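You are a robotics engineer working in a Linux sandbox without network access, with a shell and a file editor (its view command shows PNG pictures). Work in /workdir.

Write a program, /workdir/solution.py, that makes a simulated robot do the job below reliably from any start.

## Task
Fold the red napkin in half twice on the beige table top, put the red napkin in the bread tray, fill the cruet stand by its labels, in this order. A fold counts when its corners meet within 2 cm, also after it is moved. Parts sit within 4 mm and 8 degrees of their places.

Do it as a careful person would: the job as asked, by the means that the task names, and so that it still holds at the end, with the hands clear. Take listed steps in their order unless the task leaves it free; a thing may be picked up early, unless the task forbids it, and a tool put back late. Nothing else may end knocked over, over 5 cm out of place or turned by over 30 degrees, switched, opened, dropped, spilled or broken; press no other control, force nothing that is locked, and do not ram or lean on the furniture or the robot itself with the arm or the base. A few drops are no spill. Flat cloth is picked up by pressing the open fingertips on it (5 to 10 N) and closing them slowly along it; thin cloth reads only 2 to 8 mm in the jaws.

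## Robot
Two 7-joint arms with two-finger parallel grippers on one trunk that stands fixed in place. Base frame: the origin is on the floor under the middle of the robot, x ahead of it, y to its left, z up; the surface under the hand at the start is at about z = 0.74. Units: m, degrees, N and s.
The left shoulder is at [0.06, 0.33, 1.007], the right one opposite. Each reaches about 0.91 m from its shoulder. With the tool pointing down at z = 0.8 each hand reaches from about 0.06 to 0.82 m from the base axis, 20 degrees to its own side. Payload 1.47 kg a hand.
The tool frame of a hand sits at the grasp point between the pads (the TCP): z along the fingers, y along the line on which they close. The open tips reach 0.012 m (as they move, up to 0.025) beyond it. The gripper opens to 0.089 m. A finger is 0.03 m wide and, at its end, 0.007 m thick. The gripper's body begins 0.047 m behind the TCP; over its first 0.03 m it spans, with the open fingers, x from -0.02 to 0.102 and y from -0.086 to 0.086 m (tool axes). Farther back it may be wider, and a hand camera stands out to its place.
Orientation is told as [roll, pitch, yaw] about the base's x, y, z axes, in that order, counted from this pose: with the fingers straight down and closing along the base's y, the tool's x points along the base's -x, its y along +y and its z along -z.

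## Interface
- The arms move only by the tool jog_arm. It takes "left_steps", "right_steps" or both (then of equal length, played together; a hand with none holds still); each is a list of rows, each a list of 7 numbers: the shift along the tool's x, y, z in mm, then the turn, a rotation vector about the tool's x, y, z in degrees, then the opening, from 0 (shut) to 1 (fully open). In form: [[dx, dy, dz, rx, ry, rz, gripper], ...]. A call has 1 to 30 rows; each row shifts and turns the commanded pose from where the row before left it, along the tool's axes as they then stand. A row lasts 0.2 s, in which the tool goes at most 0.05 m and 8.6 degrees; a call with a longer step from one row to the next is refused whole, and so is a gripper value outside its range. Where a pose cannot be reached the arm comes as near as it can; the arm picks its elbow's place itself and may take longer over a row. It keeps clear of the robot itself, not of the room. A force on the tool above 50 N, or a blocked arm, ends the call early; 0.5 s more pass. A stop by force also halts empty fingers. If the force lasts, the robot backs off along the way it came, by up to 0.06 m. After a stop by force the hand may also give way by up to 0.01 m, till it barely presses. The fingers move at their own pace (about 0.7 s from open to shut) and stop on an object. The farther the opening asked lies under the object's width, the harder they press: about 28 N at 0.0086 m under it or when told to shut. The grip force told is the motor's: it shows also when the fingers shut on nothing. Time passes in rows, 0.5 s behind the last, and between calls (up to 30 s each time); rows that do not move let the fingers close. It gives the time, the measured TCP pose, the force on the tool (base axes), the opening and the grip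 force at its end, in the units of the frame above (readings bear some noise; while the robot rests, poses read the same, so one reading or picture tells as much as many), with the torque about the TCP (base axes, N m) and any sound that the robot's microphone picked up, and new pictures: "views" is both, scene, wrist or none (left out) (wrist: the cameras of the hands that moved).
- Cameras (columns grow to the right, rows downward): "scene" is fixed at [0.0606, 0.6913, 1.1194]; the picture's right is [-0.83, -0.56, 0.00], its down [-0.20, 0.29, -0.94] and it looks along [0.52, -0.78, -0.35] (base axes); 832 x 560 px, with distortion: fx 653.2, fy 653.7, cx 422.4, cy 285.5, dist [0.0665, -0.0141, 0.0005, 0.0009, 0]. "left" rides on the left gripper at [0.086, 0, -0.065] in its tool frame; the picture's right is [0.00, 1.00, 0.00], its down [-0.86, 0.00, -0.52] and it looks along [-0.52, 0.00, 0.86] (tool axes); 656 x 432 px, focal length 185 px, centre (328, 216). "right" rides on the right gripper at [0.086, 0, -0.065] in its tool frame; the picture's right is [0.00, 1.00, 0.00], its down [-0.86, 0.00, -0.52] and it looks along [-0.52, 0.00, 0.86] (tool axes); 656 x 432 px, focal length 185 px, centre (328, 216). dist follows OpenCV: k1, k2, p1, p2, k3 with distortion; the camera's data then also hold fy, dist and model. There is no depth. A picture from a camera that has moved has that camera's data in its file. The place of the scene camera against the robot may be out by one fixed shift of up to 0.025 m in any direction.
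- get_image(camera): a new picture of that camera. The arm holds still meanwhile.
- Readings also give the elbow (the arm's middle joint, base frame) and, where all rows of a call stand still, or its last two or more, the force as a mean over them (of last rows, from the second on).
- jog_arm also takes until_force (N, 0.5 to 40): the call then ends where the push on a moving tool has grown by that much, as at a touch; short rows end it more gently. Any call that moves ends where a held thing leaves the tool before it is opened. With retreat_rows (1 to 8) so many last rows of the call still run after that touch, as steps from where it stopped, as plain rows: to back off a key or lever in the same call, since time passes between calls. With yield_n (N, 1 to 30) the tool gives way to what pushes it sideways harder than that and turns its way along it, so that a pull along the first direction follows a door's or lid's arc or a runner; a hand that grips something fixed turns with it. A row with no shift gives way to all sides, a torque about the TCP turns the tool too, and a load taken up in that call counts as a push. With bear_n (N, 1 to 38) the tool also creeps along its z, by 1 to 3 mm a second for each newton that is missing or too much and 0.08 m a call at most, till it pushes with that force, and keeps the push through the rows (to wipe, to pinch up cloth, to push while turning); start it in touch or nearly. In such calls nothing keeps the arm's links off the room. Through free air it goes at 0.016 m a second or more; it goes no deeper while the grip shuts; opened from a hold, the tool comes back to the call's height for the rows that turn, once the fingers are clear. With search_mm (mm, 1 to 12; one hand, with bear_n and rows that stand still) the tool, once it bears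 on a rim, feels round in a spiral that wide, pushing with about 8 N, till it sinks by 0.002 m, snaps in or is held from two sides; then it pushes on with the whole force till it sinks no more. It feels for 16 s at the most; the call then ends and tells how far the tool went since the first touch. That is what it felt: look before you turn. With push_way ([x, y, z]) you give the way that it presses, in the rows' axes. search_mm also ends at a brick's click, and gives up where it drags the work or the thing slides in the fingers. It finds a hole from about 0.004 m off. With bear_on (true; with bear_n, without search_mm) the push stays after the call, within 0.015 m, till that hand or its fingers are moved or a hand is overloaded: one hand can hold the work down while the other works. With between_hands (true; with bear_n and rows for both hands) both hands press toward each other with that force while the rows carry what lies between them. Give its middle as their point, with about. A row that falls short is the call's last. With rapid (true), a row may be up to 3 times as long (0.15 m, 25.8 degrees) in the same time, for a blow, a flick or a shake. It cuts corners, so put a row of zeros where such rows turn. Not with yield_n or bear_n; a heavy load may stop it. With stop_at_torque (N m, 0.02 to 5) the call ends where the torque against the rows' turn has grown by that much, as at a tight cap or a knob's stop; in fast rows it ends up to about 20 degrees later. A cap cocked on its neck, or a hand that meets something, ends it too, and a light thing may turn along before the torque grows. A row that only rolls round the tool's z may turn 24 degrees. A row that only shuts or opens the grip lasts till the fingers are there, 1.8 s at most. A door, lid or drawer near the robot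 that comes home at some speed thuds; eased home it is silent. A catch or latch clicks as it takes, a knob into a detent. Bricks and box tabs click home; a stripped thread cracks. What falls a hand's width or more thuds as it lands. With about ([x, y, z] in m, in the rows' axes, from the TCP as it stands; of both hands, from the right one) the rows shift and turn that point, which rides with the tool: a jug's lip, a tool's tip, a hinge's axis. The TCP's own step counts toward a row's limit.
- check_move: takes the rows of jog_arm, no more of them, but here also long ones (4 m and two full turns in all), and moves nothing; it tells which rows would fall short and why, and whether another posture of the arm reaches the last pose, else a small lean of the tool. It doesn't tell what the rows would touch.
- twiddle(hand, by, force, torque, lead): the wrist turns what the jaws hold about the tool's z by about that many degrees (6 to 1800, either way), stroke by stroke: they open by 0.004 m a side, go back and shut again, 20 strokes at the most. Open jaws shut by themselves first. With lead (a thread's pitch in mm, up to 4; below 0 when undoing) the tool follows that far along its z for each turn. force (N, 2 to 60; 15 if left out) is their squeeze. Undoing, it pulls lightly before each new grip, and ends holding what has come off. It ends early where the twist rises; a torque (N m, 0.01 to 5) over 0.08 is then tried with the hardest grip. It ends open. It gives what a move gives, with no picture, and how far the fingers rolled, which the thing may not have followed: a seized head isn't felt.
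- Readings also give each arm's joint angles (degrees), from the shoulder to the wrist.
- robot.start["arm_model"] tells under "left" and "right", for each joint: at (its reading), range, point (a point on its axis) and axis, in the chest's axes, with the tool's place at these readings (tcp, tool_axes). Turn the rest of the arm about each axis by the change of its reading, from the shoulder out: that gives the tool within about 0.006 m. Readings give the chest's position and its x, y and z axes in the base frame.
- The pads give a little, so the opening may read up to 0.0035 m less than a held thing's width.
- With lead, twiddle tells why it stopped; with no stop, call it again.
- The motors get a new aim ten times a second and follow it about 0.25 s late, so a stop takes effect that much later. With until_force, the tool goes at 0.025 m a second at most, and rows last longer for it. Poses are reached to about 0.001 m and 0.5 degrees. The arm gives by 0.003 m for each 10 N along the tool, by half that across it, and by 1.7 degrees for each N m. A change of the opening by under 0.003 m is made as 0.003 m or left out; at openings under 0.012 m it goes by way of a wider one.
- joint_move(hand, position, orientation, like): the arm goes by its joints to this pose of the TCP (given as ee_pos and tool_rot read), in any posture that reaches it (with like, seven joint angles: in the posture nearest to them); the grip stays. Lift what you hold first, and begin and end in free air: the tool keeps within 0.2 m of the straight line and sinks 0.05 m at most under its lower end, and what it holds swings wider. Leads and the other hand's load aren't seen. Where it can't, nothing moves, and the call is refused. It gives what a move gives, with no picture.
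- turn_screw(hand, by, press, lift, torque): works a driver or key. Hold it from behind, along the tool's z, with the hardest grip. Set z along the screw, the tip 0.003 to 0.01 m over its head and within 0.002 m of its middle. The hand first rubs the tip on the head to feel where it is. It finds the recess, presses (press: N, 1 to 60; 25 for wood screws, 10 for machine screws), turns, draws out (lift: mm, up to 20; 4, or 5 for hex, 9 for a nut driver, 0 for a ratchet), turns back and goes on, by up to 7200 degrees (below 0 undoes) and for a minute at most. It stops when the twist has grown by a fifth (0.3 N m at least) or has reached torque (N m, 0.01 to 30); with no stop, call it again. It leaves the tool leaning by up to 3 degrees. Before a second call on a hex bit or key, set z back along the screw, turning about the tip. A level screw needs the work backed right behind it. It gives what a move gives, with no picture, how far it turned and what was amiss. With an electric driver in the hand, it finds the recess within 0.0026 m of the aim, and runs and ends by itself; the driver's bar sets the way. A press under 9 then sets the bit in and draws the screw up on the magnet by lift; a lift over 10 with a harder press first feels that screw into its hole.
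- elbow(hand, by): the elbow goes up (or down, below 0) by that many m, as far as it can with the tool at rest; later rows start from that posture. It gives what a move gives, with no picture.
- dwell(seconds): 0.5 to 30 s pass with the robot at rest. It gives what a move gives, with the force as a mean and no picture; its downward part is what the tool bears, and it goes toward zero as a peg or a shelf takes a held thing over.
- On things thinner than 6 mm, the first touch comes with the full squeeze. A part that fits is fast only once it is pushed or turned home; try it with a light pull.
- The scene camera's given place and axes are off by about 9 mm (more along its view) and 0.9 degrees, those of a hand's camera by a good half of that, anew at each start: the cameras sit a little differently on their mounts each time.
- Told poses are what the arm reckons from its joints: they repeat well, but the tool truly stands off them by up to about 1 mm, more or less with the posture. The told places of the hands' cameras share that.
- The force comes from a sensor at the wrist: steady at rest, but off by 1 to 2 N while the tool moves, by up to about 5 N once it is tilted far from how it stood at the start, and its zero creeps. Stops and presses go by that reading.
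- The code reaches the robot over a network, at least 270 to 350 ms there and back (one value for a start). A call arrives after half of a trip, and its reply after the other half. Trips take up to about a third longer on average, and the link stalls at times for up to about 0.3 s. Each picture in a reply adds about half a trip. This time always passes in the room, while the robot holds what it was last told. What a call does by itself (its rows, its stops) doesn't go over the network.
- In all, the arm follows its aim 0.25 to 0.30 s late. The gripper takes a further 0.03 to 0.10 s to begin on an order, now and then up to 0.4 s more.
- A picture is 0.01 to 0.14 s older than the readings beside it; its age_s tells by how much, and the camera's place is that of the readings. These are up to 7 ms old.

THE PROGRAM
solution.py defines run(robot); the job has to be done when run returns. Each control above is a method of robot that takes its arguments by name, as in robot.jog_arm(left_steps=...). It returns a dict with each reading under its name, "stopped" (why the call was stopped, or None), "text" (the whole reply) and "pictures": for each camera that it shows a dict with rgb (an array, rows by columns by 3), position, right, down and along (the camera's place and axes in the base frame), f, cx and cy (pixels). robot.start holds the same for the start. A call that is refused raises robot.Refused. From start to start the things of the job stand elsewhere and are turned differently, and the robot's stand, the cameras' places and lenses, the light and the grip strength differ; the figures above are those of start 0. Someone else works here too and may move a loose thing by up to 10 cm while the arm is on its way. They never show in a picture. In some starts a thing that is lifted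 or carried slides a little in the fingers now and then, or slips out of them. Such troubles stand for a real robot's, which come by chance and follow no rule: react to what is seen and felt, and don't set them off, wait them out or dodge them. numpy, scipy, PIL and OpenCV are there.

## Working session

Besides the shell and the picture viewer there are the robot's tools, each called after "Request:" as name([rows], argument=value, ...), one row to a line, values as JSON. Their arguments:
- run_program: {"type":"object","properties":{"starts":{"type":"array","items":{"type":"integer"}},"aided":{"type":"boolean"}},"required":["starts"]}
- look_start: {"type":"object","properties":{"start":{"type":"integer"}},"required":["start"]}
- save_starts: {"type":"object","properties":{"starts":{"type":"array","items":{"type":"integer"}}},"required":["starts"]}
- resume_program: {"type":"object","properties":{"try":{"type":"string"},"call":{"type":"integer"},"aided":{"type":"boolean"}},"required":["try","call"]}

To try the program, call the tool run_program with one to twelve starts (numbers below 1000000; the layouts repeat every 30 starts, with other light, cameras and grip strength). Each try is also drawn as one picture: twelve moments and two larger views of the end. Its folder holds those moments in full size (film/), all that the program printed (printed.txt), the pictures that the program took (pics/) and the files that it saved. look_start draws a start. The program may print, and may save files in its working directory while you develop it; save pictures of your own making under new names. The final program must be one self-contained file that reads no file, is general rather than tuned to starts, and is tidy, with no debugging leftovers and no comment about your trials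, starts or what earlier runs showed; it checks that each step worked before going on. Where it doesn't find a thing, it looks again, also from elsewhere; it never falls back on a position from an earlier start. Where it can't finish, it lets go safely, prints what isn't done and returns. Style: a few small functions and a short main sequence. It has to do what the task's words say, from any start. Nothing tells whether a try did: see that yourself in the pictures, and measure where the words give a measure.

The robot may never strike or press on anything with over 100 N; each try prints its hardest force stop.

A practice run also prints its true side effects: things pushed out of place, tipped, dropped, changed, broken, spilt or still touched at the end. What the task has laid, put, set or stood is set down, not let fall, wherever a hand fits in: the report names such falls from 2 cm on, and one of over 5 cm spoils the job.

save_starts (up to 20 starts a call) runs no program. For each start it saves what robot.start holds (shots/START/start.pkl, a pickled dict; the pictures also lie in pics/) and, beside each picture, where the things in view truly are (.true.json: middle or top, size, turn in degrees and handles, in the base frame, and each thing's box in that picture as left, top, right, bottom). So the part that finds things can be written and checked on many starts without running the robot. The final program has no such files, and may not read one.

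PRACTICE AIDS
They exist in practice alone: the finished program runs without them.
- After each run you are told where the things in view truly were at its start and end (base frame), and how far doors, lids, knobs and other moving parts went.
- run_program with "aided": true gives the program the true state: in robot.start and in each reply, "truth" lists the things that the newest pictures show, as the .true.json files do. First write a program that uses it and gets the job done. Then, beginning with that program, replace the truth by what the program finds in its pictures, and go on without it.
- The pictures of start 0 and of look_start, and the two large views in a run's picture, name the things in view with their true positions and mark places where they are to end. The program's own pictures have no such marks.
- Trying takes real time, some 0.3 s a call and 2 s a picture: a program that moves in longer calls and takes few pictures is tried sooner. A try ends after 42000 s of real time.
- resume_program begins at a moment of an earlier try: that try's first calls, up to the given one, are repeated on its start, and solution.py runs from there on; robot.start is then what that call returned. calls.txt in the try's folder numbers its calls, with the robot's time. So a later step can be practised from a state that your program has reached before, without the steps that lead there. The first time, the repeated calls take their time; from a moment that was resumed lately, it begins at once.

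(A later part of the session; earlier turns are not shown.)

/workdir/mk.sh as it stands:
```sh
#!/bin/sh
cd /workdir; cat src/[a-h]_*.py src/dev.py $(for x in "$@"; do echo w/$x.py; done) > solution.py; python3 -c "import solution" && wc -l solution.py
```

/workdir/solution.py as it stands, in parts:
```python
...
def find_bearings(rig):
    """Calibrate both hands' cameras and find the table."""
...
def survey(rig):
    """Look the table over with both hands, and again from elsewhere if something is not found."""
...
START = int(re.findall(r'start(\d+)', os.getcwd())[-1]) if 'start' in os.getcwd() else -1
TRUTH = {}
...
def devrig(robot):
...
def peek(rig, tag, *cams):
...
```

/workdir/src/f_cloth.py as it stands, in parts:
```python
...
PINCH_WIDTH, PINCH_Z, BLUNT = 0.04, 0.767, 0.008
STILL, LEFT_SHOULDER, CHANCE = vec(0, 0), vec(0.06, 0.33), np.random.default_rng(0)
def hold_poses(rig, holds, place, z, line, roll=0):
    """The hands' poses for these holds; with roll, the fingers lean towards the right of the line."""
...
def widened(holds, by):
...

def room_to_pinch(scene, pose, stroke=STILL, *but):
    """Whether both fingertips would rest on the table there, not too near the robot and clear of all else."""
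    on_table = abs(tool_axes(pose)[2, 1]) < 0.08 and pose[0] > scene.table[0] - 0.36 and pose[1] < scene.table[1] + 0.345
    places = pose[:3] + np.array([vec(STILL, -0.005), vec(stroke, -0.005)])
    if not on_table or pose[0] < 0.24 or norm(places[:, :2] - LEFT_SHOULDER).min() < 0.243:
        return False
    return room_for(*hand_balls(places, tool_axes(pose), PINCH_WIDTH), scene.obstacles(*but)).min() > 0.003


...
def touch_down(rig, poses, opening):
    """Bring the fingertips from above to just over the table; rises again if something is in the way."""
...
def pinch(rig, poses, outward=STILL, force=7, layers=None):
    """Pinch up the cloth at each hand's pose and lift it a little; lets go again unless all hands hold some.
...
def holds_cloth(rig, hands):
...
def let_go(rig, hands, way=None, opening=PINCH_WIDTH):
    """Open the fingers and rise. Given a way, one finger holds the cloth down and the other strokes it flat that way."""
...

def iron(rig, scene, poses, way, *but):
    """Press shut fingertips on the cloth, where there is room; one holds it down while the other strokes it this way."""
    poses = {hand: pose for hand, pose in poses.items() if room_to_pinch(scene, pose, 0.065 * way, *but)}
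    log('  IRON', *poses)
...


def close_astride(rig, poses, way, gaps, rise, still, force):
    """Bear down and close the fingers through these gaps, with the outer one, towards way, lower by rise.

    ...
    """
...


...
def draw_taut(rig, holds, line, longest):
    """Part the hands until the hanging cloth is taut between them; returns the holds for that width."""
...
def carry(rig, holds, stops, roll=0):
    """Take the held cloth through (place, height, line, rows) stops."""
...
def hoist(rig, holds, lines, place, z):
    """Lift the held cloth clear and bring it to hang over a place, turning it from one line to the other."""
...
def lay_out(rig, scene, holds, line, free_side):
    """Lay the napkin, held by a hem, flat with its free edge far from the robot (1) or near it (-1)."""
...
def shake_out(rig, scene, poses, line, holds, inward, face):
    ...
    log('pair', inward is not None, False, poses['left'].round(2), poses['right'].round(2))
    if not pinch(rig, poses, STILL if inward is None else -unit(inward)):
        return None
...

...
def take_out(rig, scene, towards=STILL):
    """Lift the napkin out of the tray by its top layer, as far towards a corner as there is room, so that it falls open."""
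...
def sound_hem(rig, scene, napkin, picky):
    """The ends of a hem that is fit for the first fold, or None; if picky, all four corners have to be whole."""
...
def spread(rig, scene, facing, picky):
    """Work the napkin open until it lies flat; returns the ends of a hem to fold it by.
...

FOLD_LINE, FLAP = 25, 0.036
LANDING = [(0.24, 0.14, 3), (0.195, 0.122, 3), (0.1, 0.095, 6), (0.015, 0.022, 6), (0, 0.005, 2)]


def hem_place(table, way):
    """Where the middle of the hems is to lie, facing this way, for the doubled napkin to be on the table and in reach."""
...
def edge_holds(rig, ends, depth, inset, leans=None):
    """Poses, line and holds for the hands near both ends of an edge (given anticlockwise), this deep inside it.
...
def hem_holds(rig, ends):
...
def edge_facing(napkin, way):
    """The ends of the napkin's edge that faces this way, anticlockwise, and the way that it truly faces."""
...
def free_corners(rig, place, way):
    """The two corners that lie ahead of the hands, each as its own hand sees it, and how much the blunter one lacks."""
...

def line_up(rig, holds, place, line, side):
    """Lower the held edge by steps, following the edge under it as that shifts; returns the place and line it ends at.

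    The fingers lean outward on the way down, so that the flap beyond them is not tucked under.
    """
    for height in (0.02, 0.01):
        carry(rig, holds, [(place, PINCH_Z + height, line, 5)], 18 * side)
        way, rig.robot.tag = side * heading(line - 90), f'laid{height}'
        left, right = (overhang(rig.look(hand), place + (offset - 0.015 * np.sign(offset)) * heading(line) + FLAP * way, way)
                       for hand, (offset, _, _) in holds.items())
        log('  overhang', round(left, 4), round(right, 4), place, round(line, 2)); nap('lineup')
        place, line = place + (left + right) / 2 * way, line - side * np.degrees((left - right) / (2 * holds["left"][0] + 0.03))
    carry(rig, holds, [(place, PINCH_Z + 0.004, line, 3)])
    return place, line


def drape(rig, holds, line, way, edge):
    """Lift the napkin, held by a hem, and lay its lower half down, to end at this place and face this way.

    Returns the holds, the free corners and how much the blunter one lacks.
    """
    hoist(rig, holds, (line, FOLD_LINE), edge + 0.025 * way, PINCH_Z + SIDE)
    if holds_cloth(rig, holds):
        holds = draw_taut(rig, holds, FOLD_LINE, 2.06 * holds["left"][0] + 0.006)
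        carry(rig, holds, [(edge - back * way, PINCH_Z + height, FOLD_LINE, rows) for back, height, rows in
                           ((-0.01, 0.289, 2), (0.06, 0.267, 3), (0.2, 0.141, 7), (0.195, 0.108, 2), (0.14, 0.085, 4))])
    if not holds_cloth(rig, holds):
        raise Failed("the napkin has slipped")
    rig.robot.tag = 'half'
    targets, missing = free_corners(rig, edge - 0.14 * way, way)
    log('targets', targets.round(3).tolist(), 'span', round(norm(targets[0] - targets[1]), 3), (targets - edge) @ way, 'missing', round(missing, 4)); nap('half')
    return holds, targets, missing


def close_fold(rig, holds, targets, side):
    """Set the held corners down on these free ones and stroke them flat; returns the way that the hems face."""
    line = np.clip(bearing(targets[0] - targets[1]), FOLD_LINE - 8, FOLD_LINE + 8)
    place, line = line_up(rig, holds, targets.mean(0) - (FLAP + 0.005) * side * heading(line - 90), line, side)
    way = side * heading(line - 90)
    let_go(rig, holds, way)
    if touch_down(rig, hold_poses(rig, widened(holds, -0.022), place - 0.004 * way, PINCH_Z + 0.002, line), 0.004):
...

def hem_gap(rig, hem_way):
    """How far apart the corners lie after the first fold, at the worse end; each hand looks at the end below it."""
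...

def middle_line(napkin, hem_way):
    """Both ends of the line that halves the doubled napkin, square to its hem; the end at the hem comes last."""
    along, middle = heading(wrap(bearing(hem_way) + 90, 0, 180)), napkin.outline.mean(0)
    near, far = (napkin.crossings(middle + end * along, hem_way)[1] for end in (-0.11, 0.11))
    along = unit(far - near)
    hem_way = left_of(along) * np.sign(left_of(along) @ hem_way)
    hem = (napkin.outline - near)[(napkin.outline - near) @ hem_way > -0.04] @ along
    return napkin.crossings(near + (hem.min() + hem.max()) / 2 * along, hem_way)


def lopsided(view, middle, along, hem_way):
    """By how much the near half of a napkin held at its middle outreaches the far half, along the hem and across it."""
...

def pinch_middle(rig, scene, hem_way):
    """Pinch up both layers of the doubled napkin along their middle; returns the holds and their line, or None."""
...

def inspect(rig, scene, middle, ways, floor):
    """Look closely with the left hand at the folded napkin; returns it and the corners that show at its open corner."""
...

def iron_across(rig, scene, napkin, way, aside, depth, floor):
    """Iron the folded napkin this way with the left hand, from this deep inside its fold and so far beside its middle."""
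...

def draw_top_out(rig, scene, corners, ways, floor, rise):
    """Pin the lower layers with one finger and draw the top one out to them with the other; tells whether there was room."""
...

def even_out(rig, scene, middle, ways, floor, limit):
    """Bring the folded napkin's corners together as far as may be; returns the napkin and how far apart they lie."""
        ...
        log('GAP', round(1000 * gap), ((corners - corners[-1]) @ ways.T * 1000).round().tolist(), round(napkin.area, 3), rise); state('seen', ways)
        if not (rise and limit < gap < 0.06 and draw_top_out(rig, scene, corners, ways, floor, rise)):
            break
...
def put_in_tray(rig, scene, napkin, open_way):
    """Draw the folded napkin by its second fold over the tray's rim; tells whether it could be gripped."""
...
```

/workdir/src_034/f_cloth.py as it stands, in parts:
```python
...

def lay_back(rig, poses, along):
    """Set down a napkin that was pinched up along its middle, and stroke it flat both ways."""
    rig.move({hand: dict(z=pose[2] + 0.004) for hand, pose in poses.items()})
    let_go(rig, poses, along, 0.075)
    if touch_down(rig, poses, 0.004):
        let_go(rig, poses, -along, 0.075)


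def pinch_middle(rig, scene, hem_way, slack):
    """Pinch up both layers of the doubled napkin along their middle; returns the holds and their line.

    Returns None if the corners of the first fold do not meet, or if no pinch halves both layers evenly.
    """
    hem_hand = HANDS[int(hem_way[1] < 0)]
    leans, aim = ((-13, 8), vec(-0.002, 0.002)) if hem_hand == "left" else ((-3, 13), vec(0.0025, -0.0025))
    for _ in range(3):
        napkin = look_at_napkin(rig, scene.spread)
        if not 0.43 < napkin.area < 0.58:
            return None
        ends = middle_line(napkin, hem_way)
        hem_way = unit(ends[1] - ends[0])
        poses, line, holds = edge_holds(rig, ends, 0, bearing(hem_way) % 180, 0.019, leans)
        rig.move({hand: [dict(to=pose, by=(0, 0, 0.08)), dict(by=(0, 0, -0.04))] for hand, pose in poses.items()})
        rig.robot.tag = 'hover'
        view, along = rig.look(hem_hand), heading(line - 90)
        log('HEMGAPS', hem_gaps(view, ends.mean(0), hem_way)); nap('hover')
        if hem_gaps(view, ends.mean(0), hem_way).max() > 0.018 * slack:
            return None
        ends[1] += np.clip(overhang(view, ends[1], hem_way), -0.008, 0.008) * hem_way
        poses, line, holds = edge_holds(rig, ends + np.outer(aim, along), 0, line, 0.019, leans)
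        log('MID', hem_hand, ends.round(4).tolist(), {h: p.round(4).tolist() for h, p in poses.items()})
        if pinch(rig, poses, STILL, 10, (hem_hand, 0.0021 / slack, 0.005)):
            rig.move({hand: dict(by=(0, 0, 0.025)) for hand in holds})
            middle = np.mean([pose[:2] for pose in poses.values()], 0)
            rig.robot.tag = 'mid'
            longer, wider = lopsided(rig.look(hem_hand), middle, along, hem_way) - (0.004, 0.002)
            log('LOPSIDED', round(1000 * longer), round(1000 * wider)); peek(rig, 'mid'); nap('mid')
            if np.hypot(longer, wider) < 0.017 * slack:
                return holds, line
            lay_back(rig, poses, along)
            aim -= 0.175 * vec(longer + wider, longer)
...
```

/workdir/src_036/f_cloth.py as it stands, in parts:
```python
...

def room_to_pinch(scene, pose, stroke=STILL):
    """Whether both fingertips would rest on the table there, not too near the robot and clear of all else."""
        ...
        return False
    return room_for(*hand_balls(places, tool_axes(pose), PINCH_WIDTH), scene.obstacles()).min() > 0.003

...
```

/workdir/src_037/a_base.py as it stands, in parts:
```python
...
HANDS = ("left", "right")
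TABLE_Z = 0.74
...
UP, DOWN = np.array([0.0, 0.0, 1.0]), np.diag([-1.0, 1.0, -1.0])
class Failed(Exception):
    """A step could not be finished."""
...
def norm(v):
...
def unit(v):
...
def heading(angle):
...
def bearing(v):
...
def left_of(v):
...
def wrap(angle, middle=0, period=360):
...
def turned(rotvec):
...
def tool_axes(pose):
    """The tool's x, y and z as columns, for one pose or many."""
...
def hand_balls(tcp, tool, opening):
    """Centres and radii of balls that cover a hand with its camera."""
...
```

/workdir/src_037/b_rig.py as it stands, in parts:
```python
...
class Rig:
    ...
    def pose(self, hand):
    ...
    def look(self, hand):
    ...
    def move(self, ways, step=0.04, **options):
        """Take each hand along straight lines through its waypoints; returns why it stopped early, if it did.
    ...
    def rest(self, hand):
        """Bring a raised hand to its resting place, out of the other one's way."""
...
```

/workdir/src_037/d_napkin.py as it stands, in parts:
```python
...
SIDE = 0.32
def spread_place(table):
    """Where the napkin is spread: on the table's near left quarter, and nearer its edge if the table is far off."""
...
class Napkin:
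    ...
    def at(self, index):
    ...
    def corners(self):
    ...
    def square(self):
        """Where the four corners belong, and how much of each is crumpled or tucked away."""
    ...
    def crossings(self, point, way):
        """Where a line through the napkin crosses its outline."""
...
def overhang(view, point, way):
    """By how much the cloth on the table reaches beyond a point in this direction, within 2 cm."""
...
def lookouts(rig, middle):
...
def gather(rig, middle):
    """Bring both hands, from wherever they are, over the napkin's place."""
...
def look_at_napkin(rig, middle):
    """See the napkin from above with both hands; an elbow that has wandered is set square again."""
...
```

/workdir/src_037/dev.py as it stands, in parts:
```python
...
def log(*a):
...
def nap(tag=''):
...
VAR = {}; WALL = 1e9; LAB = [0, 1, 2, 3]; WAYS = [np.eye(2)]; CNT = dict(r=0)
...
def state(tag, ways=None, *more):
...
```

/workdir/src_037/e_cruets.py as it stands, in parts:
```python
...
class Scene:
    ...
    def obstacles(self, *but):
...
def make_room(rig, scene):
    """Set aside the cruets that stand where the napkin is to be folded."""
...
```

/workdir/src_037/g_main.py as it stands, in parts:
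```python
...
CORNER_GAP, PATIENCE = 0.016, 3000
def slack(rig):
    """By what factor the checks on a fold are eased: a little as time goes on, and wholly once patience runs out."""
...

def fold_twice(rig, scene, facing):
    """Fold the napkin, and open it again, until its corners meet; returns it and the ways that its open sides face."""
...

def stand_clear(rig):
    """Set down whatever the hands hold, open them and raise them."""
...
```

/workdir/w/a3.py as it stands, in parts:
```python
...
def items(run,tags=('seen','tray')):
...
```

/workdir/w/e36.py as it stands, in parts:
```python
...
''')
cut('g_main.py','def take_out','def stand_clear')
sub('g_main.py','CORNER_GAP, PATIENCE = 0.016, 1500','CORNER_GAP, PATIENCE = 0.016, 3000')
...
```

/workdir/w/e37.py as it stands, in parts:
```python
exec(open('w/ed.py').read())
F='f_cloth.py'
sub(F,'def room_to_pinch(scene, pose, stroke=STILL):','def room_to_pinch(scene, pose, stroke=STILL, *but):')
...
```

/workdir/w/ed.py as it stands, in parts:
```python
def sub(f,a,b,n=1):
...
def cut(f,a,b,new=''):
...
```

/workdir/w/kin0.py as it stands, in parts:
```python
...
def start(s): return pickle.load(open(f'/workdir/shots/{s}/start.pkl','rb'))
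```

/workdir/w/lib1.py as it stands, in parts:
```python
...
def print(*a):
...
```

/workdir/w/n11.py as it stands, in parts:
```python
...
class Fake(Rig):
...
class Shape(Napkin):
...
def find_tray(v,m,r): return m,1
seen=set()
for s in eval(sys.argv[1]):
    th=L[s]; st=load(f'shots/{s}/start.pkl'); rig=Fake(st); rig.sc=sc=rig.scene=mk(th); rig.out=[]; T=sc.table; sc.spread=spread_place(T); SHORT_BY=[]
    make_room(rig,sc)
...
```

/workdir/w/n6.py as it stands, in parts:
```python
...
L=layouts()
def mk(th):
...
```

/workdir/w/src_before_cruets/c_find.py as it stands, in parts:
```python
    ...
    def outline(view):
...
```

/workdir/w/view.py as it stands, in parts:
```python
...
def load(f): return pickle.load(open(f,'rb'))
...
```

View /workdir/w/a.jpg

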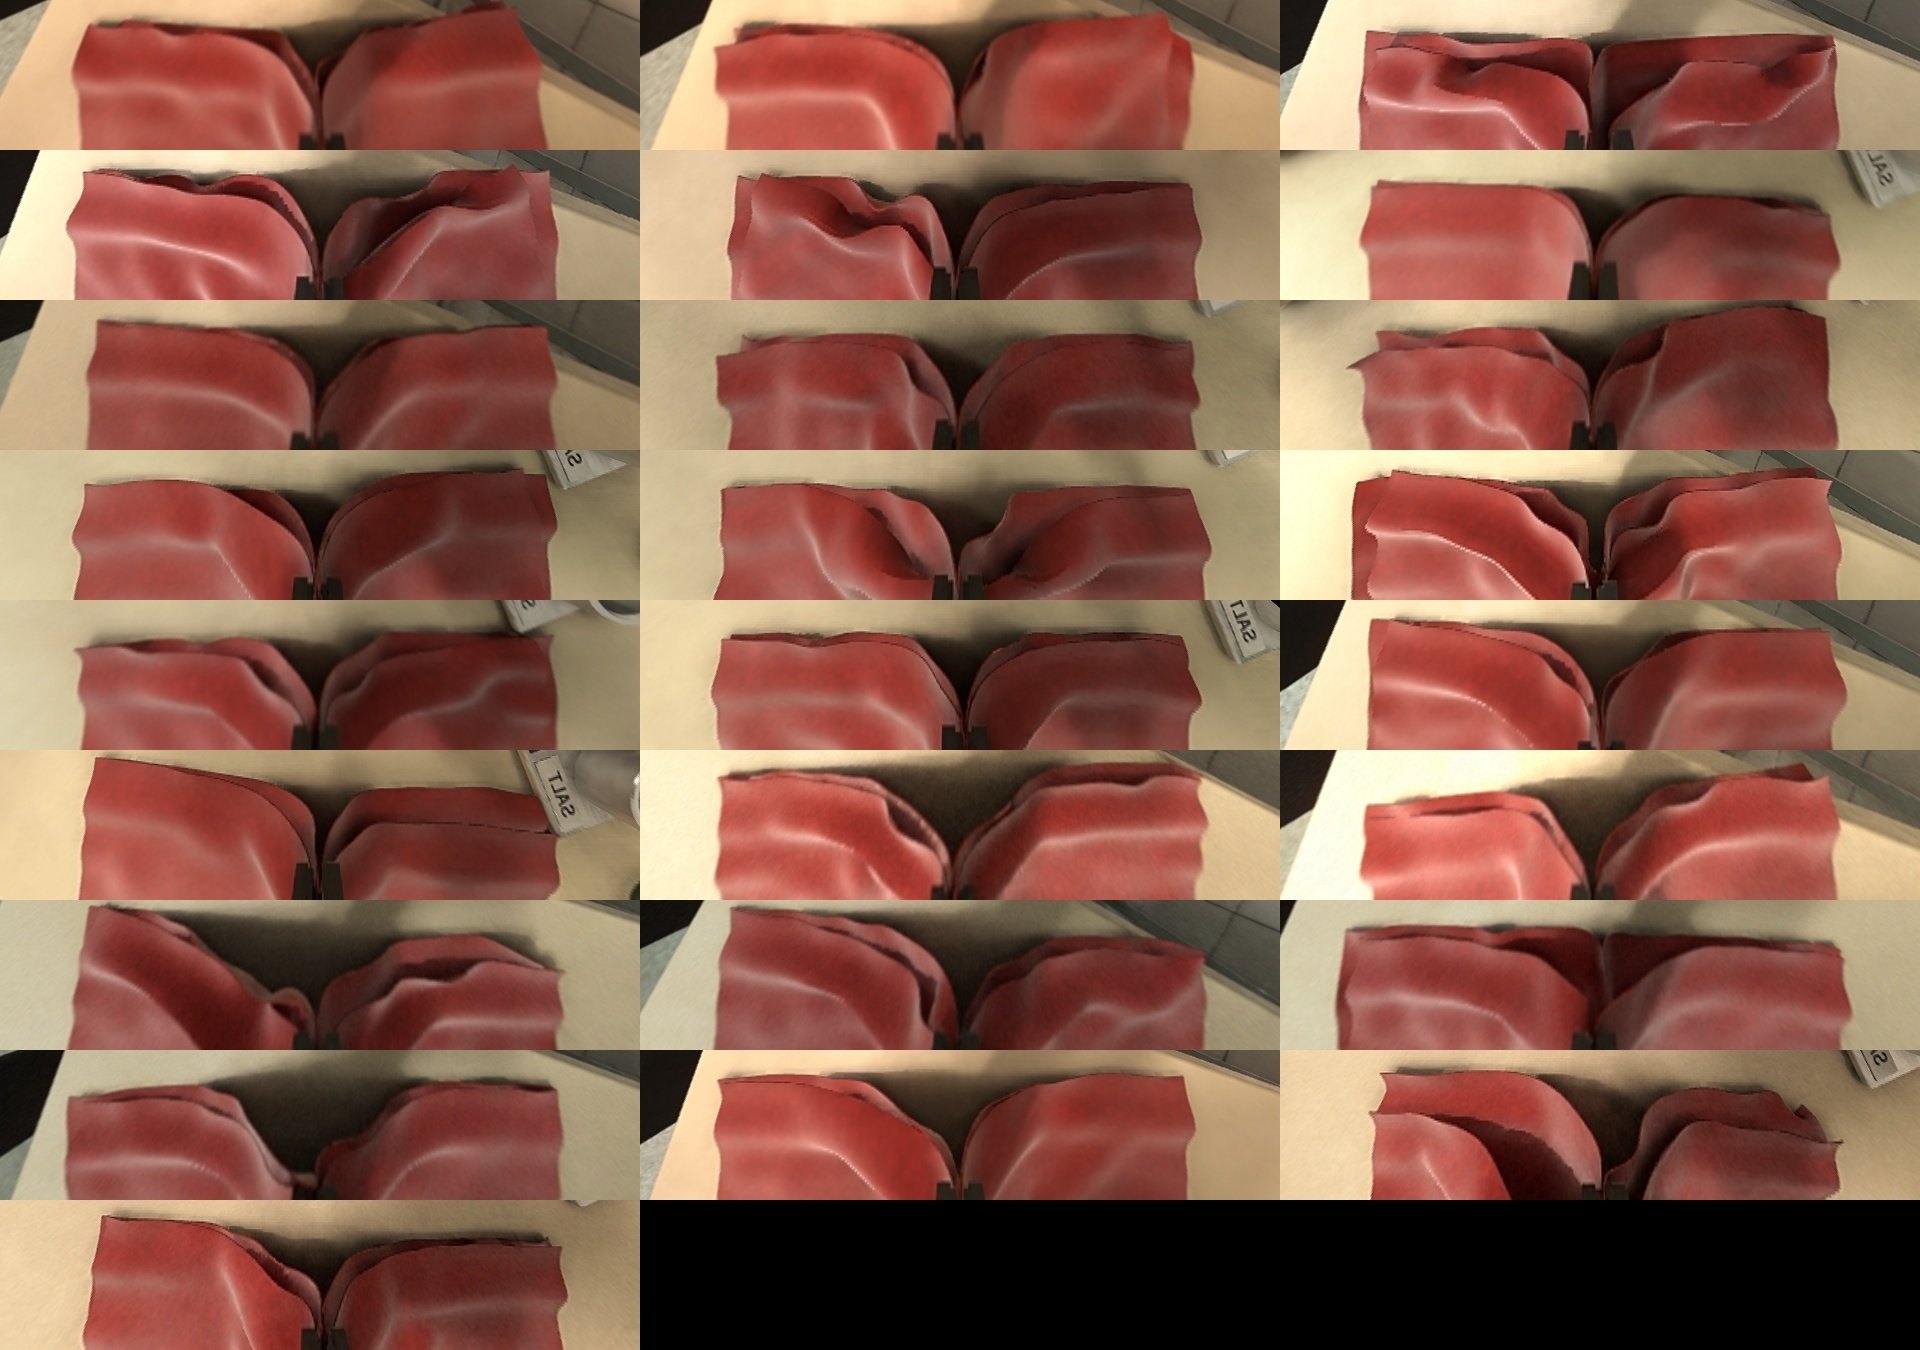

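```bash
cd /workdir; cat > w/e38.py <<'E'
exec(open('w/ed.py').read())
F='f_cloth.py'
sub(F,'def room_to_pinch(scene, pose, stroke=STILL, *but):','def room_to_pinch(scene, pose, stroke=STILL):')
sub(F,'scene.obstacles(*but)).min() > 0.003','scene.obstacles()).min() > 0.003')
cut(F,'def iron(rig','def close_astride')
cut(F,'def iron_across','def draw_top_out')
cut(F,'def line_up','def hem_gap','''def line_up(rig, holds, place, line, side):
    """Lower the held edge by steps, following the edge under it as that shifts; returns the place and line it ends at.

    The fingers lean outward on the way down, so that the flap beyond them is not tucked under.
    """
    for height in (0.02, 0.01, 0.01, 0.01):
        carry(rig, holds, [(place, PINCH_Z + height, line, 5)], 18 * side)
        way = side * heading(line - 90)
        rig.robot.tag = f'laid{height}'
        left, right = (overhang(rig.look(hand), place + (offset - 0.015 * np.sign(offset)) * heading(line) + FLAP * way, way)
                       for hand, (offset, _, _) in holds.items())
        log('  overhang', round(left, 4), round(right, 4), place, round(line, 2)); nap('lineup')
        place, line = place + (left + right) / 2 * way, line - side * np.degrees((left - right) / (2 * holds["left"][0] + 0.03))
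        if height < 0.02 and max(left, right) < 0.009:
            break
    carry(rig, holds, [(place, PINCH_Z + 0.004, line, 3)])
    return place, line


def drape(rig, holds, line, way, edge):
    """Lift the napkin, held by a hem, and lay its lower half down, to end at this place and face this way.

    Returns the holds and the free corners; no corners if the cloth has slipped or they do not lie smooth and square.
    """
    hoist(rig, holds, (line, FOLD_LINE), edge + 0.025 * way, PINCH_Z + SIDE)
    if holds_cloth(rig, holds):
        holds = draw_taut(rig, holds, FOLD_LINE, 2.06 * holds["left"][0] + 0.006)
        carry(rig, holds, [(edge - back * way, PINCH_Z + height, FOLD_LINE, rows) for back, height, rows in
                           ((-0.01, 0.289, 2), (0.06, 0.267, 3), (0.2, 0.141, 7), (0.195, 0.108, 2), (0.14, 0.085, 4))])
    if not holds_cloth(rig, holds):
        return holds, None
    rig.robot.tag = 'half'
    targets, missing = free_corners(rig, edge - 0.14 * way, way)
    log('targets', targets.round(3).tolist(), 'span', round(norm(targets[0] - targets[1]), 3), (targets - edge) @ way, 'missing', round(missing, 4)); nap('half')
    missing += max(0, 0.325 - norm(targets[0] - targets[1]))
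    return holds, targets if max(missing / 0.0145, np.ptp(targets @ way) / 0.033) < slack(rig) else None


def close_fold(rig, holds, targets, side):
    """Set the held corners down on these free ones and stroke them flat; returns the way that the hems face."""
    line = np.clip(bearing(targets[0] - targets[1]), FOLD_LINE - 8, FOLD_LINE + 8)
    place = targets.mean(0) - (FLAP + 0.005) * side * heading(line - 90) - HEM_LEAD * heading(line)
    place, line = line_up(rig, holds, place, line, side)
    way = side * heading(line - 90)
    let_go(rig, holds, way)
    if touch_down(rig, hold_poses(rig, widened(holds, -0.022), place - 0.004 * way, PINCH_Z + 0.002, line), 0.004):
        let_go(rig, holds, way, 0.052)
    return way


def first_fold(rig, scene, ends):
    """Fold the flat napkin in half by the hem with these ends; returns the way that the hems then face, or None."""
    (poses, line, holds), outward = hem_holds(rig, ends), -left_of(unit(ends[1] - ends[0]))
    log('pair', True, False, poses['left'].round(2), poses['right'].round(2))
    if not pinch(rig, poses, outward):
        return None
    side = np.sign(heading(line - 90) @ outward)
    way = side * heading(FOLD_LINE - 90)
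    holds, targets = drape(rig, holds, line, way, hem_place(scene.table, way))
    if targets is None:
        log('F1 abort')
        lay_out(rig, scene, holds, FOLD_LINE, -side)
        return None
    return close_fold(rig, holds, targets, side)


''')
cut(F,'def middle_line','def lopsided','''def middle_line(napkin, hem_way):
    """Both ends of the line that halves the doubled napkin; the end at the hem comes last."""
    hem_way = unit(edge_facing(napkin, hem_way)[1] - edge_facing(napkin, -hem_way)[1])
    along, depths = heading(wrap(bearing(hem_way) + 90, 0, 180)), napkin.outline @ hem_way
    hem = napkin.outline[depths > depths.max() - 0.045] @ along
    return napkin.crossings(((hem.min() + hem.max()) / 2 + MIDDLE_LEAD) * along, hem_way)


''')
cut(F,'def pinch_middle','def inspect','''def lay_back(rig, poses, along):
    """Set down a napkin that was pinched up along its middle, and stroke it flat both ways."""
    rig.move({hand: dict(z=pose[2] + 0.004) for hand, pose in poses.items()})
    let_go(rig, poses, along, 0.075)
    if touch_down(rig, poses, 0.004):
        let_go(rig, poses, -along, 0.075)


def pinch_middle(rig, scene, hem_way):
    """Pinch up both layers of the doubled napkin, so that its halves are alike; returns the holds and their line, or None."""
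    hem_hand = HANDS[int(hem_way[1] < 0)]
    leans = (-13, 6) if hem_hand == "left" else (-3, 13)
    for _ in range(3):
        napkin = look_at_napkin(rig, scene.spread)
        if not 0.43 < napkin.area < 0.58:
            return None
        ends = middle_line(napkin, hem_way)
        hem_way = unit(ends[1] - ends[0])
        poses, line, holds = edge_holds(rig, ends, 0, 0.019, leans)
        rig.move({hand: [dict(to=pose, by=(0, 0, 0.08)), dict(by=(0, 0, -0.04))] for hand, pose in poses.items()})
        rig.robot.tag = 'hover'
        ends[1] += np.clip(overhang(rig.look(hem_hand), ends[1], hem_way), -0.008, 0.008) * hem_way
        poses, line, holds = edge_holds(rig, ends, 0, 0.019, leans)
        along = heading(line - 90)
        log('MID', hem_hand, ends.round(4).tolist(), {h: p.round(4).tolist() for h, p in poses.items()}); state('pre', np.array([along, hem_way]))
        if pinch(rig, poses, STILL, 10, (hem_hand, 0.002, 0.007)):
            rig.move({hand: dict(by=(0, 0, 0.025)) for hand in holds})
            rig.robot.tag = 'mid'
            view = rig.look(hem_hand)
            uneven = norm(lopsided(view, ends.mean(0), along, hem_way) - (0.004 + MIDDLE_LEAD, 0.002))
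            log('LOPSIDED', *(1000 * lopsided(view, ends.mean(0), along, hem_way)).round().astype(int), round(1000 * overhang(view, ends[1] - 0.01 * hem_way, hem_way))); state('mid')
            if uneven < 0.015 * slack(rig) and overhang(view, ends[1] - 0.01 * hem_way, hem_way) < 0:
                return holds, line
            lay_back(rig, poses, along)
    return None


def second_fold(rig, scene, holds, line):
    """Lift the doubled napkin, held along its middle, so that its halves hang together, and draw them out on the table.

    Returns the folded napkin's middle and the way that its open end faces.
    """
    lines = line, np.interp(scene.table[0], (0.56, 0.71), (115, 90))
    line, along, end = lines[1], heading(lines[1] - 90), scene.table + (max(-0.295, 0.33 - scene.table[0]), 0.13)
    hoist(rig, holds, lines, end + 0.255 * along, PINCH_Z + 0.175)
    WAYS[0] = np.array([along, left_of(along) * np.sign(left_of(along) @ WAYS[0][1])])
    land(rig, holds, end, line)
    let_go(rig, holds, -along, 0.045)
    state('free')
    rig.move({hand: dict(z=0.92) for hand in HANDS})
    rig.rest("right")
    return end + 0.06 * along, along


def land(rig, holds, end, line):
    carry(rig, holds, [(end + ahead * heading(line - 90), PINCH_Z + height, line, rows) for ahead, height, rows in LANDING])


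''')
sub(F,'FOLD_LINE, FLAP = 25, 0.036\n','''FOLD_LINE, FLAP = 25, 0.036
# The layer that ends lowest comes out short; both folds give it a little lead.
HEM_LEAD, MIDDLE_LEAD = 0.003, 0.002
''')
sub(F,"if not pinch(rig, poses, STILL if inward is None else -unit(inward)):","if not pinch(rig, poses, STILL if inward is None else -unit(inward), VAR.get('force', 7)):")
G='g_main.py'
cut(G,'def fold_twice','def stand_clear','''def fold_twice(rig, scene):
    """Fold the napkin, and open it again, until its corners meet; returns it and the ways that its open sides face."""
    facing, picky = None, False
    gather(rig, scene.spread)
    while rig.reading["time"] < 1.3 * PATIENCE:
        facing = hem_way = first_fold(rig, scene, spread(rig, scene, facing, picky))
        picky = hem_way is None
        if not picky and hem_gap(rig, hem_way) < 0.014 * slack(rig) and (held := pinch_middle(rig, scene, hem_way)):
            middle, facing = second_fold(rig, scene, *held)
            ways = np.array([facing, left_of(facing) * np.sign(left_of(facing) @ hem_way)])
            napkin, gap = even_out(rig, scene, middle, ways, TABLE_Z)
            if gap < CORNER_GAP * slack(rig):
                return napkin, ways
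            gather(rig, scene.spread)
    raise Failed("the napkin's corners do not meet")


def fold_into_tray(rig, scene):
    """Fold the napkin and lay it in the tray, anew if its corners part on the way; returns how far apart they lie."""
    while True:
        napkin, ways = fold_twice(rig, scene)
        if put_in_tray(rig, scene, napkin, ways[0]):
            ways = ways @ turned((scene.tray[2] + 90 - bearing(ways[0])) * UP)[:2, :2].T
            gap = even_out(rig, scene, scene.tray[:2], ways, TABLE_Z + 0.004)[1]
            if gap < CORNER_GAP * slack(rig):
                return gap
            take_out(rig, scene, ways.sum(0))


''')
sub(F,'def even_out(rig, scene, middle, ways, floor, limit):','def even_out(rig, scene, middle, ways, floor):')
sub(F,'rise and limit < gap < 0.06','rise and CORNER_GAP < gap < 0.06')
E
python3 w/e38.py; grep -n "gather(" src/*.py
```

```text
src/d_napkin.py:139:def gather(rig, middle):
src/f_cloth.py:241:    gather(rig, scene.spread)
src/g_main.py:16:    gather(rig, scene.spread)
src/g_main.py:26:            gather(rig, scene.spread)
```

```bash
cd /workdir; cat > w/v12.py <<'E'
def fly(rig,holds,end,line,stops):
    poses=[(hold_poses(rig,holds,end+a*heading(line-90),PINCH_Z+h,line,r),n) for a,h,n,r in stops]
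    return rig.move({hand:[dict(to=p[hand],rows=n) for p,n in poses] for hand in holds},step=.048)
def base(r): return [(.255,.175,1,r),(.24,.14,3,r),(.195,.122,3,r),(.1,.095,6,r),(.015,.022,6,r)]
def diag(r,n=8): return [(.2,.175,3,r),(.19,.15,3,r),(.17,.135,2,r),(.015,.022,n,r)]
VARS=dict(base=base(0),r30=base(30),r50=base(50),diag=diag(0),dr50=diag(50),
  fast=[(.255,.175,3,0),(.2,.14,1,0),(.015,.022,1,0)],
  drag=[(.255,.175,1,0),(.25,.14,3,0),(.12,.035,7,0),(.015,.022,5,0)],
  bob=[(.255,.175,1,0),(.25,.14,3,0),(.13,.02,6,0),(.06,.075,4,0),(.015,.022,3,0)],
  graze=[(.255,.175,1,0),(.25,.128,3,0),(.12,.122,7,0),(.015,.022,6,0)],
  m30=base(-25),base2=base(0))
E
cat > w/n12.py <<'E'
src=open('w/n11.py').read(); exec(src[:src.index('seen=set()')]); exec(open('w/v12.py').read())
def hem_gap(*a): return 0
def overhang(*a): return -1e-4
def land(rig,holds,end,line):
    rep('hoist')
    for k,st in VARS.items():
        fly(rig,holds,end,line,st); low=min((lambda c,r:(c[:,2]-r)[np.r_[2:5,7:10,12:15,17:26]].min())(*hand_balls(rig.p[h][:3],tool_axes(rig.p[h]),.004)) for h in HANDS)
        lean=[round(float(rig.p[h][4:]@heading(line-90))) for h in HANDS]
        fly(rig,holds,end,line,[(0,.005,3,0)]); rep(k)
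        if k[0] in 'rd' and k[-1]=='0': print('    ',k,'low',round(1000*(low-.74)),'lean',lean,'hang',[round(float(p[4:]@heading(line-90))) for p in hold_poses(rig,holds,end+.195*heading(line-90),PINCH_Z+.122,line,st[0][3]).values()])
        hoist(rig,holds,(line,line),end+.255*heading(line-90),PINCH_Z+.175)
    fly(rig,holds,end,line,[(0,.005,3,0)])
for s in eval(sys.argv[1]):
    th=L[s]; st=load(f'shots/{s}/start.pkl'); rig=Fake(st); rig.sc=sc=rig.scene=mk(th); rig.out=[]; T=sc.table; sc.spread=spread_place(T); SHORT_BY=[]
    make_room(rig,sc)
    def home(): rig.p=lookouts(rig,spread_place(T))
    def rep(t):
        if rig.bad: print('  ',t,len(rig.bad),*rig.bad[0], '...',*(rig.bad[-1] if len(rig.bad)>1 else ()))
        rig.bad=[]
    AFTER=sq=Shape(spread_place(T),.322,.322,0)
    home(); e=sound_hem(rig,sc,sq,0) if not os.environ.get('E') else sq.corners()[[int(os.environ['E']),int(os.environ['E'])-3]]; hem=first_fold(rig,sc,e); print(s,T,(sc.tray[:2]-T).round(2),'LR'[int(hem[1]<0)]); rep('F1')
    half=Shape(hem_place(T,hem)-.08*hem,.33,.16,FOLD_LINE); look_at_napkin=lambda *a: (home(),half)[1]
    held=pinch_middle(rig,sc,hem); rep('mid'); fold,op=second_fold(rig,sc,*held); rep('F2')
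E
timeout 550 python3 w/n12.py '[13,11,0,22]' | cut -c1-260
```

```text
13 [0.56 0.  ] [-0.14 -0.21] R
   r30 1 gap 0.019 [0.32, 0.18, 0.79, 115.0, -11.19, 31.24] [0.36, 0.07, 0.79, -65.0, 15.36, 38.06] ...
     r30 low 34 lean [3, 30] hang [30, 30]
   r50 4 gap 0.019 [0.47, 0.26, 0.89, 115.0, 16.91, 22.81] [0.52, 0.15, 0.89, -65.0, 24.5, 17.12] ... gap 0.014 [0.35, 0.2, 0.82, 115.0, 25.07, 25.0] [0.4, 0.09, 0.82, -65.0, 23.61, 12.61]
     r50 low 26 lean [50, 24] hang [25, 29]
   dr50 1 gap 0.016 [0.45, 0.25, 0.9, 115.0, 17.07, 23.81] [0.5, 0.14, 0.9, -65.0, 24.72, 16.91] ...
     dr50 low 26 lean [50, 24] hang [25, 29]
11 [ 0.61 -0.05] [-0.17 -0.2 ] L
   r30 1 gap -0.01 [0.33, 0.14, 0.79, 106.67, 1.36, 17.97] [0.35, 0.02, 0.79, -73.33, 17.31, 2.92] ...
     r30 low 48 lean [6, 17] hang [23, 30]
   r50 3 gap 0.008 [0.45, 0.17, 0.88, 106.67, 16.91, 15.84] [0.48, 0.06, 0.87, -73.33, 32.68, 7.46] ... gap 0.012 [0.36, 0.15, 0.82, 106.67, 31.25, 11.42] [0.39, 0.04, 0.83, -73.33, 26.07, -2.14]
     r50 low 26 lean [50, 18] hang [25, 36]
     dr50 low 26 lean [50, 18] hang [25, 36]
0 [ 0.66 -0.05] [-0.23 -0.2 ] L
     r30 low 48 lean [13, 18] hang [23, 30]
   r50 3 gap 0.004 [0.45, 0.15, 0.86, 98.33, 23.93, 6.55] [0.46, 0.04, 0.86, -81.67, 26.1, -6.66] ... l [-0.31, 0.2, 0.78, 98.33, 26.62, -9.24] q [155.0, 2.0, 169.0] e4 c65 131
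     r50 low 26 lean [50, 15] hang [30, 31]
   dr50 1 l [-0.31, 0.2, 0.78, 98.33, 26.62, -9.24] q [155.0, 2.0, 169.0] e4 c65 131 ...
     dr50 low 26 lean [50, 15] hang [30, 31]
22 [0.71 0.1 ] [-0.24 -0.13] L
     r30 low 40 lean [30, 17] hang [30, 30]
   r50 1 gap 0.013 [0.41, 0.3, 0.78, 90.0, 50.0, -21.0] [0.42, 0.18, 0.79, -90.0, 23.2, -30.15] ...
     r50 low 25 lean [50, 23] hang [50, 34]
   dr50 1 gap 0.013 [0.41, 0.3, 0.78, 90.0, 50.0, -21.0] [0.42, 0.18, 0.79, -90.0, 23.2, -30.15] ...
     dr50 low 25 lean [50, 23] hang [50, 34]
```

```bash
cd /workdir; cat > w/v12.py <<'E'
def fly(rig,holds,end,line,stops):
    poses=[(hold_poses(rig,holds,end+a*heading(line-90),PINCH_Z+h,line,r),n) for a,h,n,r in stops]
    return rig.move({hand:[dict(to=p[hand],rows=n) for p,n in poses] for hand in holds},step=.048)
def base(r): return [(.255,.175,1,r),(.24,.14,3,r),(.195,.122,3,r),(.1,.095,6,r),(.015,.022,6,min(r,50)),(0,.005,3,0)]
def diag(r,n=8): return [(.2,.175,3,r),(.19,.15,3,r),(.17,.135,2,r),(.015,.022,n,r),(0,.005,3,0)]
def rev(st): return [(.255-a,h,n,-r) for a,h,n,r in st]
VARS=dict(base=base(0),r22=[(a,h,n,min(r,22 if h>.05 else 0)) for a,h,n,r in base(22)],diag=diag(0),
  fast=[(.255,.175,3,0),(.2,.14,1,0),(.015,.022,1,0),(0,.005,3,0)],
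  bob=[(.255,.175,1,0),(.25,.14,3,0),(.13,.02,6,0),(.06,.075,4,0),(.015,.022,3,0),(0,.005,3,0)],
  graze=[(.255,.175,1,0),(.25,.128,3,0),(.12,.122,7,0),(.015,.022,6,0),(0,.005,3,0)],
  R0=rev(base(0)),R30=rev(base(30)),R50=rev(base(50)),R70=rev(base(70)),Rd50=rev(diag(50)),base2=base(0))
E
python3 - <<'E'
s=open('/workdir/w/n12.py').read()
a=s.index('def land'); b=s.index('for s in eval')
s=s[:a]+'''def land(rig,holds,end,line):
    rep('hoist')
    for k,st in VARS.items():
        fly(rig,holds,end,line,[(st[0][0],.175,1,0)]+st[:-1]); low=min((lambda c,r:(c[:,2]-r)[np.r_[2:5,7:10,12:15,17:22,22:26]].min())(*hand_balls(rig.p[h][:3],tool_axes(rig.p[h]),.004)) for h in HANDS)
        lean=[round(float(rig.p[h][4:]@heading(line-90))) for h in HANDS]
        fly(rig,holds,end,line,st[-1:]); rep(k)
        if k[-1] in '02' and k[0] in 'rR' and k!='R0': print('    ',k,'low',round(1000*(low-.74)),'lean',lean,'hang',[round(float(p[4:]@heading(line-90))) for p in hold_poses(rig,holds,end+st[2][0]*heading(line-90),PINCH_Z+.122,line,st[0][3]).values()])
        fly(rig,holds,end,line,[(st[-1][0],.175,1,0)])
    fly(rig,holds,end,line,[(0,.005,3,0)])
'''+s[b:]
open('/workdir/w/n12.py','w').write(s)
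E
timeout 570 python3 w/n12.py '[13,11,0,22]' | cut -c1-260
```

```text
13 [0.56 0.  ] [-0.14 -0.21] R
     r22 low 56 lean [0, 0] hang [22, 22]
     R30 low 41 lean [-30, -2] hang [-30, -30]
     R50 low 26 lean [-50, -8] hang [-50, -43]
   R70 3 r [-0.09, 0.12, 0.87, -65.0, -59.47, -6.17] q [38.0, 123.0, 104.0] e89 c102 91 ... r [-0.01, 0.16, 0.82, -65.0, -43.85, 2.22] q [41.0, 103.0, 99.0] e97 c101 46
     R70 low 26 lean [-50, -8] hang [-70, -43]
     Rd50 low 26 lean [-50, -8] hang [-50, -36]
11 [ 0.61 -0.05] [-0.17 -0.2 ] L
     r22 low 56 lean [0, 0] hang [22, 22]
     R30 low 40 lean [-30, -16] hang [-30, -30]
     R50 low 26 lean [-50, -15] hang [-50, -50]
     R70 low 26 lean [-50, -15] hang [-70, -57]
     Rd50 low 26 lean [-50, -15] hang [-50, -43]
0 [ 0.66 -0.05] [-0.23 -0.2 ] L
     r22 low 56 lean [0, 0] hang [22, 22]
     R30 low 40 lean [-30, -17] hang [-30, -30]
     R50 low 31 lean [-43, -16] hang [-50, -50]
     R70 low 31 lean [-43, -16] hang [-70, -58]
     Rd50 low 31 lean [-43, -16] hang [-50, -43]
22 [0.71 0.1 ] [-0.24 -0.13] L
     r22 low 56 lean [0, 0] hang [22, 22]
     R30 low 40 lean [-22, -1] hang [-30, -25]
   R50 3 r [-0.08, 0.06, 0.82, -90.0, -36.42, 19.29] q [40.0, 92.0, 116.0] e97 c11 41 ... r [-0.04, 0.06, 0.78, -90.0, -25.0, 17.0] q [36.0, 82.0, 116.0] e99 c15 37
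     R50 low 26 lean [-20, -50] hang [-50, -36]
   R70 5 r [-0.17, 0.06, 0.87, -90.0, -57.85, 20.61] q [3.0, 122.0, 133.0] e93 c4 70 ... r [-0.04, 0.06, 0.78, -90.0, -25.0, 17.0] q [36.0, 82.0, 116.0] e99 c15 37
     R70 low 26 lean [-20, -50] hang [-70, -46]
   Rd50 3 r [-0.12, 0.06, 0.84, -90.0, -40.08, 17.25] q [41.0, 96.0, 118.0] e87 c16 58 ... r [-0.04, 0.06, 0.78, -90.0, -25.0, 17.0] q [36.0, 82.0, 116.0] e99 c15 37
     Rd50 low 26 lean [-20, -50] hang [-50, -30]
```

```bash
cd /workdir; sed -i 's/def rev(st): return \[(.255-a,h,n,-r)/def rev(st): return [(.2-.8*a,h,n,-r)/' w/v12.py
cat > w/x12.py <<'E'
CAP=4700
def spread_mm(): c=np.array(TRUTH['red napkin']['own_corners']); return 1000*norm(c[:,None]-c).max()
def timecap(extra=0):
    if time.time()-_t0>CAP+extra: raise Failed('wall cap')
_ff=first_fold
def first_fold(rig,sc,ends):
    timecap(-300); hem=_ff(rig,sc,ends)
    if hem is not None: log('F2 start t',rig.reading['time']); state('f1',np.array([heading(wrap(bearing(hem)+90,0,180)),hem]))
    return hem
def land(rig,holds,end,line):
    CNT['c']=c=CNT.get('c',0)+1; state('hang'); peek(rig,'hang','scene')
    if c<=2 and time.time()-_t0<CAP-700:
        for k,st in VARS.items():
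            if k=='base2' or (k in('R70','R50','Rd50') and rig.table[0]>.69): continue
            if c==2 and k not in ('base','r22','R0','R50','fast','diag'): continue
            if not holds_cloth(rig,holds): break
            fly(rig,holds,end,line,[(st[0][0],.175,1,0)]+st[:-1]); state('v'+k)
            fly(rig,holds,end,line,st[-1:]); state('w'+k)
            fly(rig,holds,end,line,[(st[-1][0],.175,4,0)])
        state('rehang')
    fly(rig,holds,end,line,VARS['base']); peek(rig,'layA','left'); state('layA')
_pt=put_in_tray
def put_in_tray(rig,sc,napkin,op):
    timecap(); log('TABLE OK',round(spread_mm()),'t',rig.reading['time']); w=WAYS[0]
    WAYS[0]=w@turned((sc.tray[2]+90-bearing(w[0]))*UP)[:2,:2].T
    return _pt(rig,sc,napkin,op)
def run(robot):
    global WALL
    rig=devrig(robot); spy=rig.robot; WALL=CAP-450; VAR['force']=4 if START%2 else 7
    try:
        spy.tag='cal'; find_bearings(rig)
        sc=make_room(rig,survey(rig)); log('ROOM t',rig.reading['time'])
        for j in range(30):
            gap=fold_into_tray(rig,sc); log('DONE',round(1000*gap),round(spread_mm()),'t',rig.reading['time']); timecap(-900)
            take_out(rig,sc,WAYS[0].sum(0))
    except Exception: log(traceback.format_exc())
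E
./mk.sh v12 x12; python3 -m pyflakes solution.py 2>/dev/null | head; timeout 300 python3 w/n12.py '[13,0]' | cut -c1-200
```

```text
1833 solution.py
13 [0.56 0.  ] [-0.14 -0.21] R
     r22 low 56 lean [0, 0] hang [22, 22]
     R30 low 41 lean [-30, -16] hang [-30, -30]
     R50 low 26 lean [-50, -15] hang [-50, -43]
     R70 low 26 lean [-50, -15] hang [-70, -43]
     Rd50 low 26 lean [-50, -15] hang [-50, -36]
0 [ 0.66 -0.05] [-0.23 -0.2 ] L
     r22 low 56 lean [0, 0] hang [22, 22]
     R30 low 39 lean [-30, -30] hang [-30, -30]
     R50 low 26 lean [-50, -24] hang [-50, -50]
     R70 low 26 lean [-50, -24] hang [-70, -58]
     Rd50 low 26 lean [-50, -24] hang [-50, -50]
```

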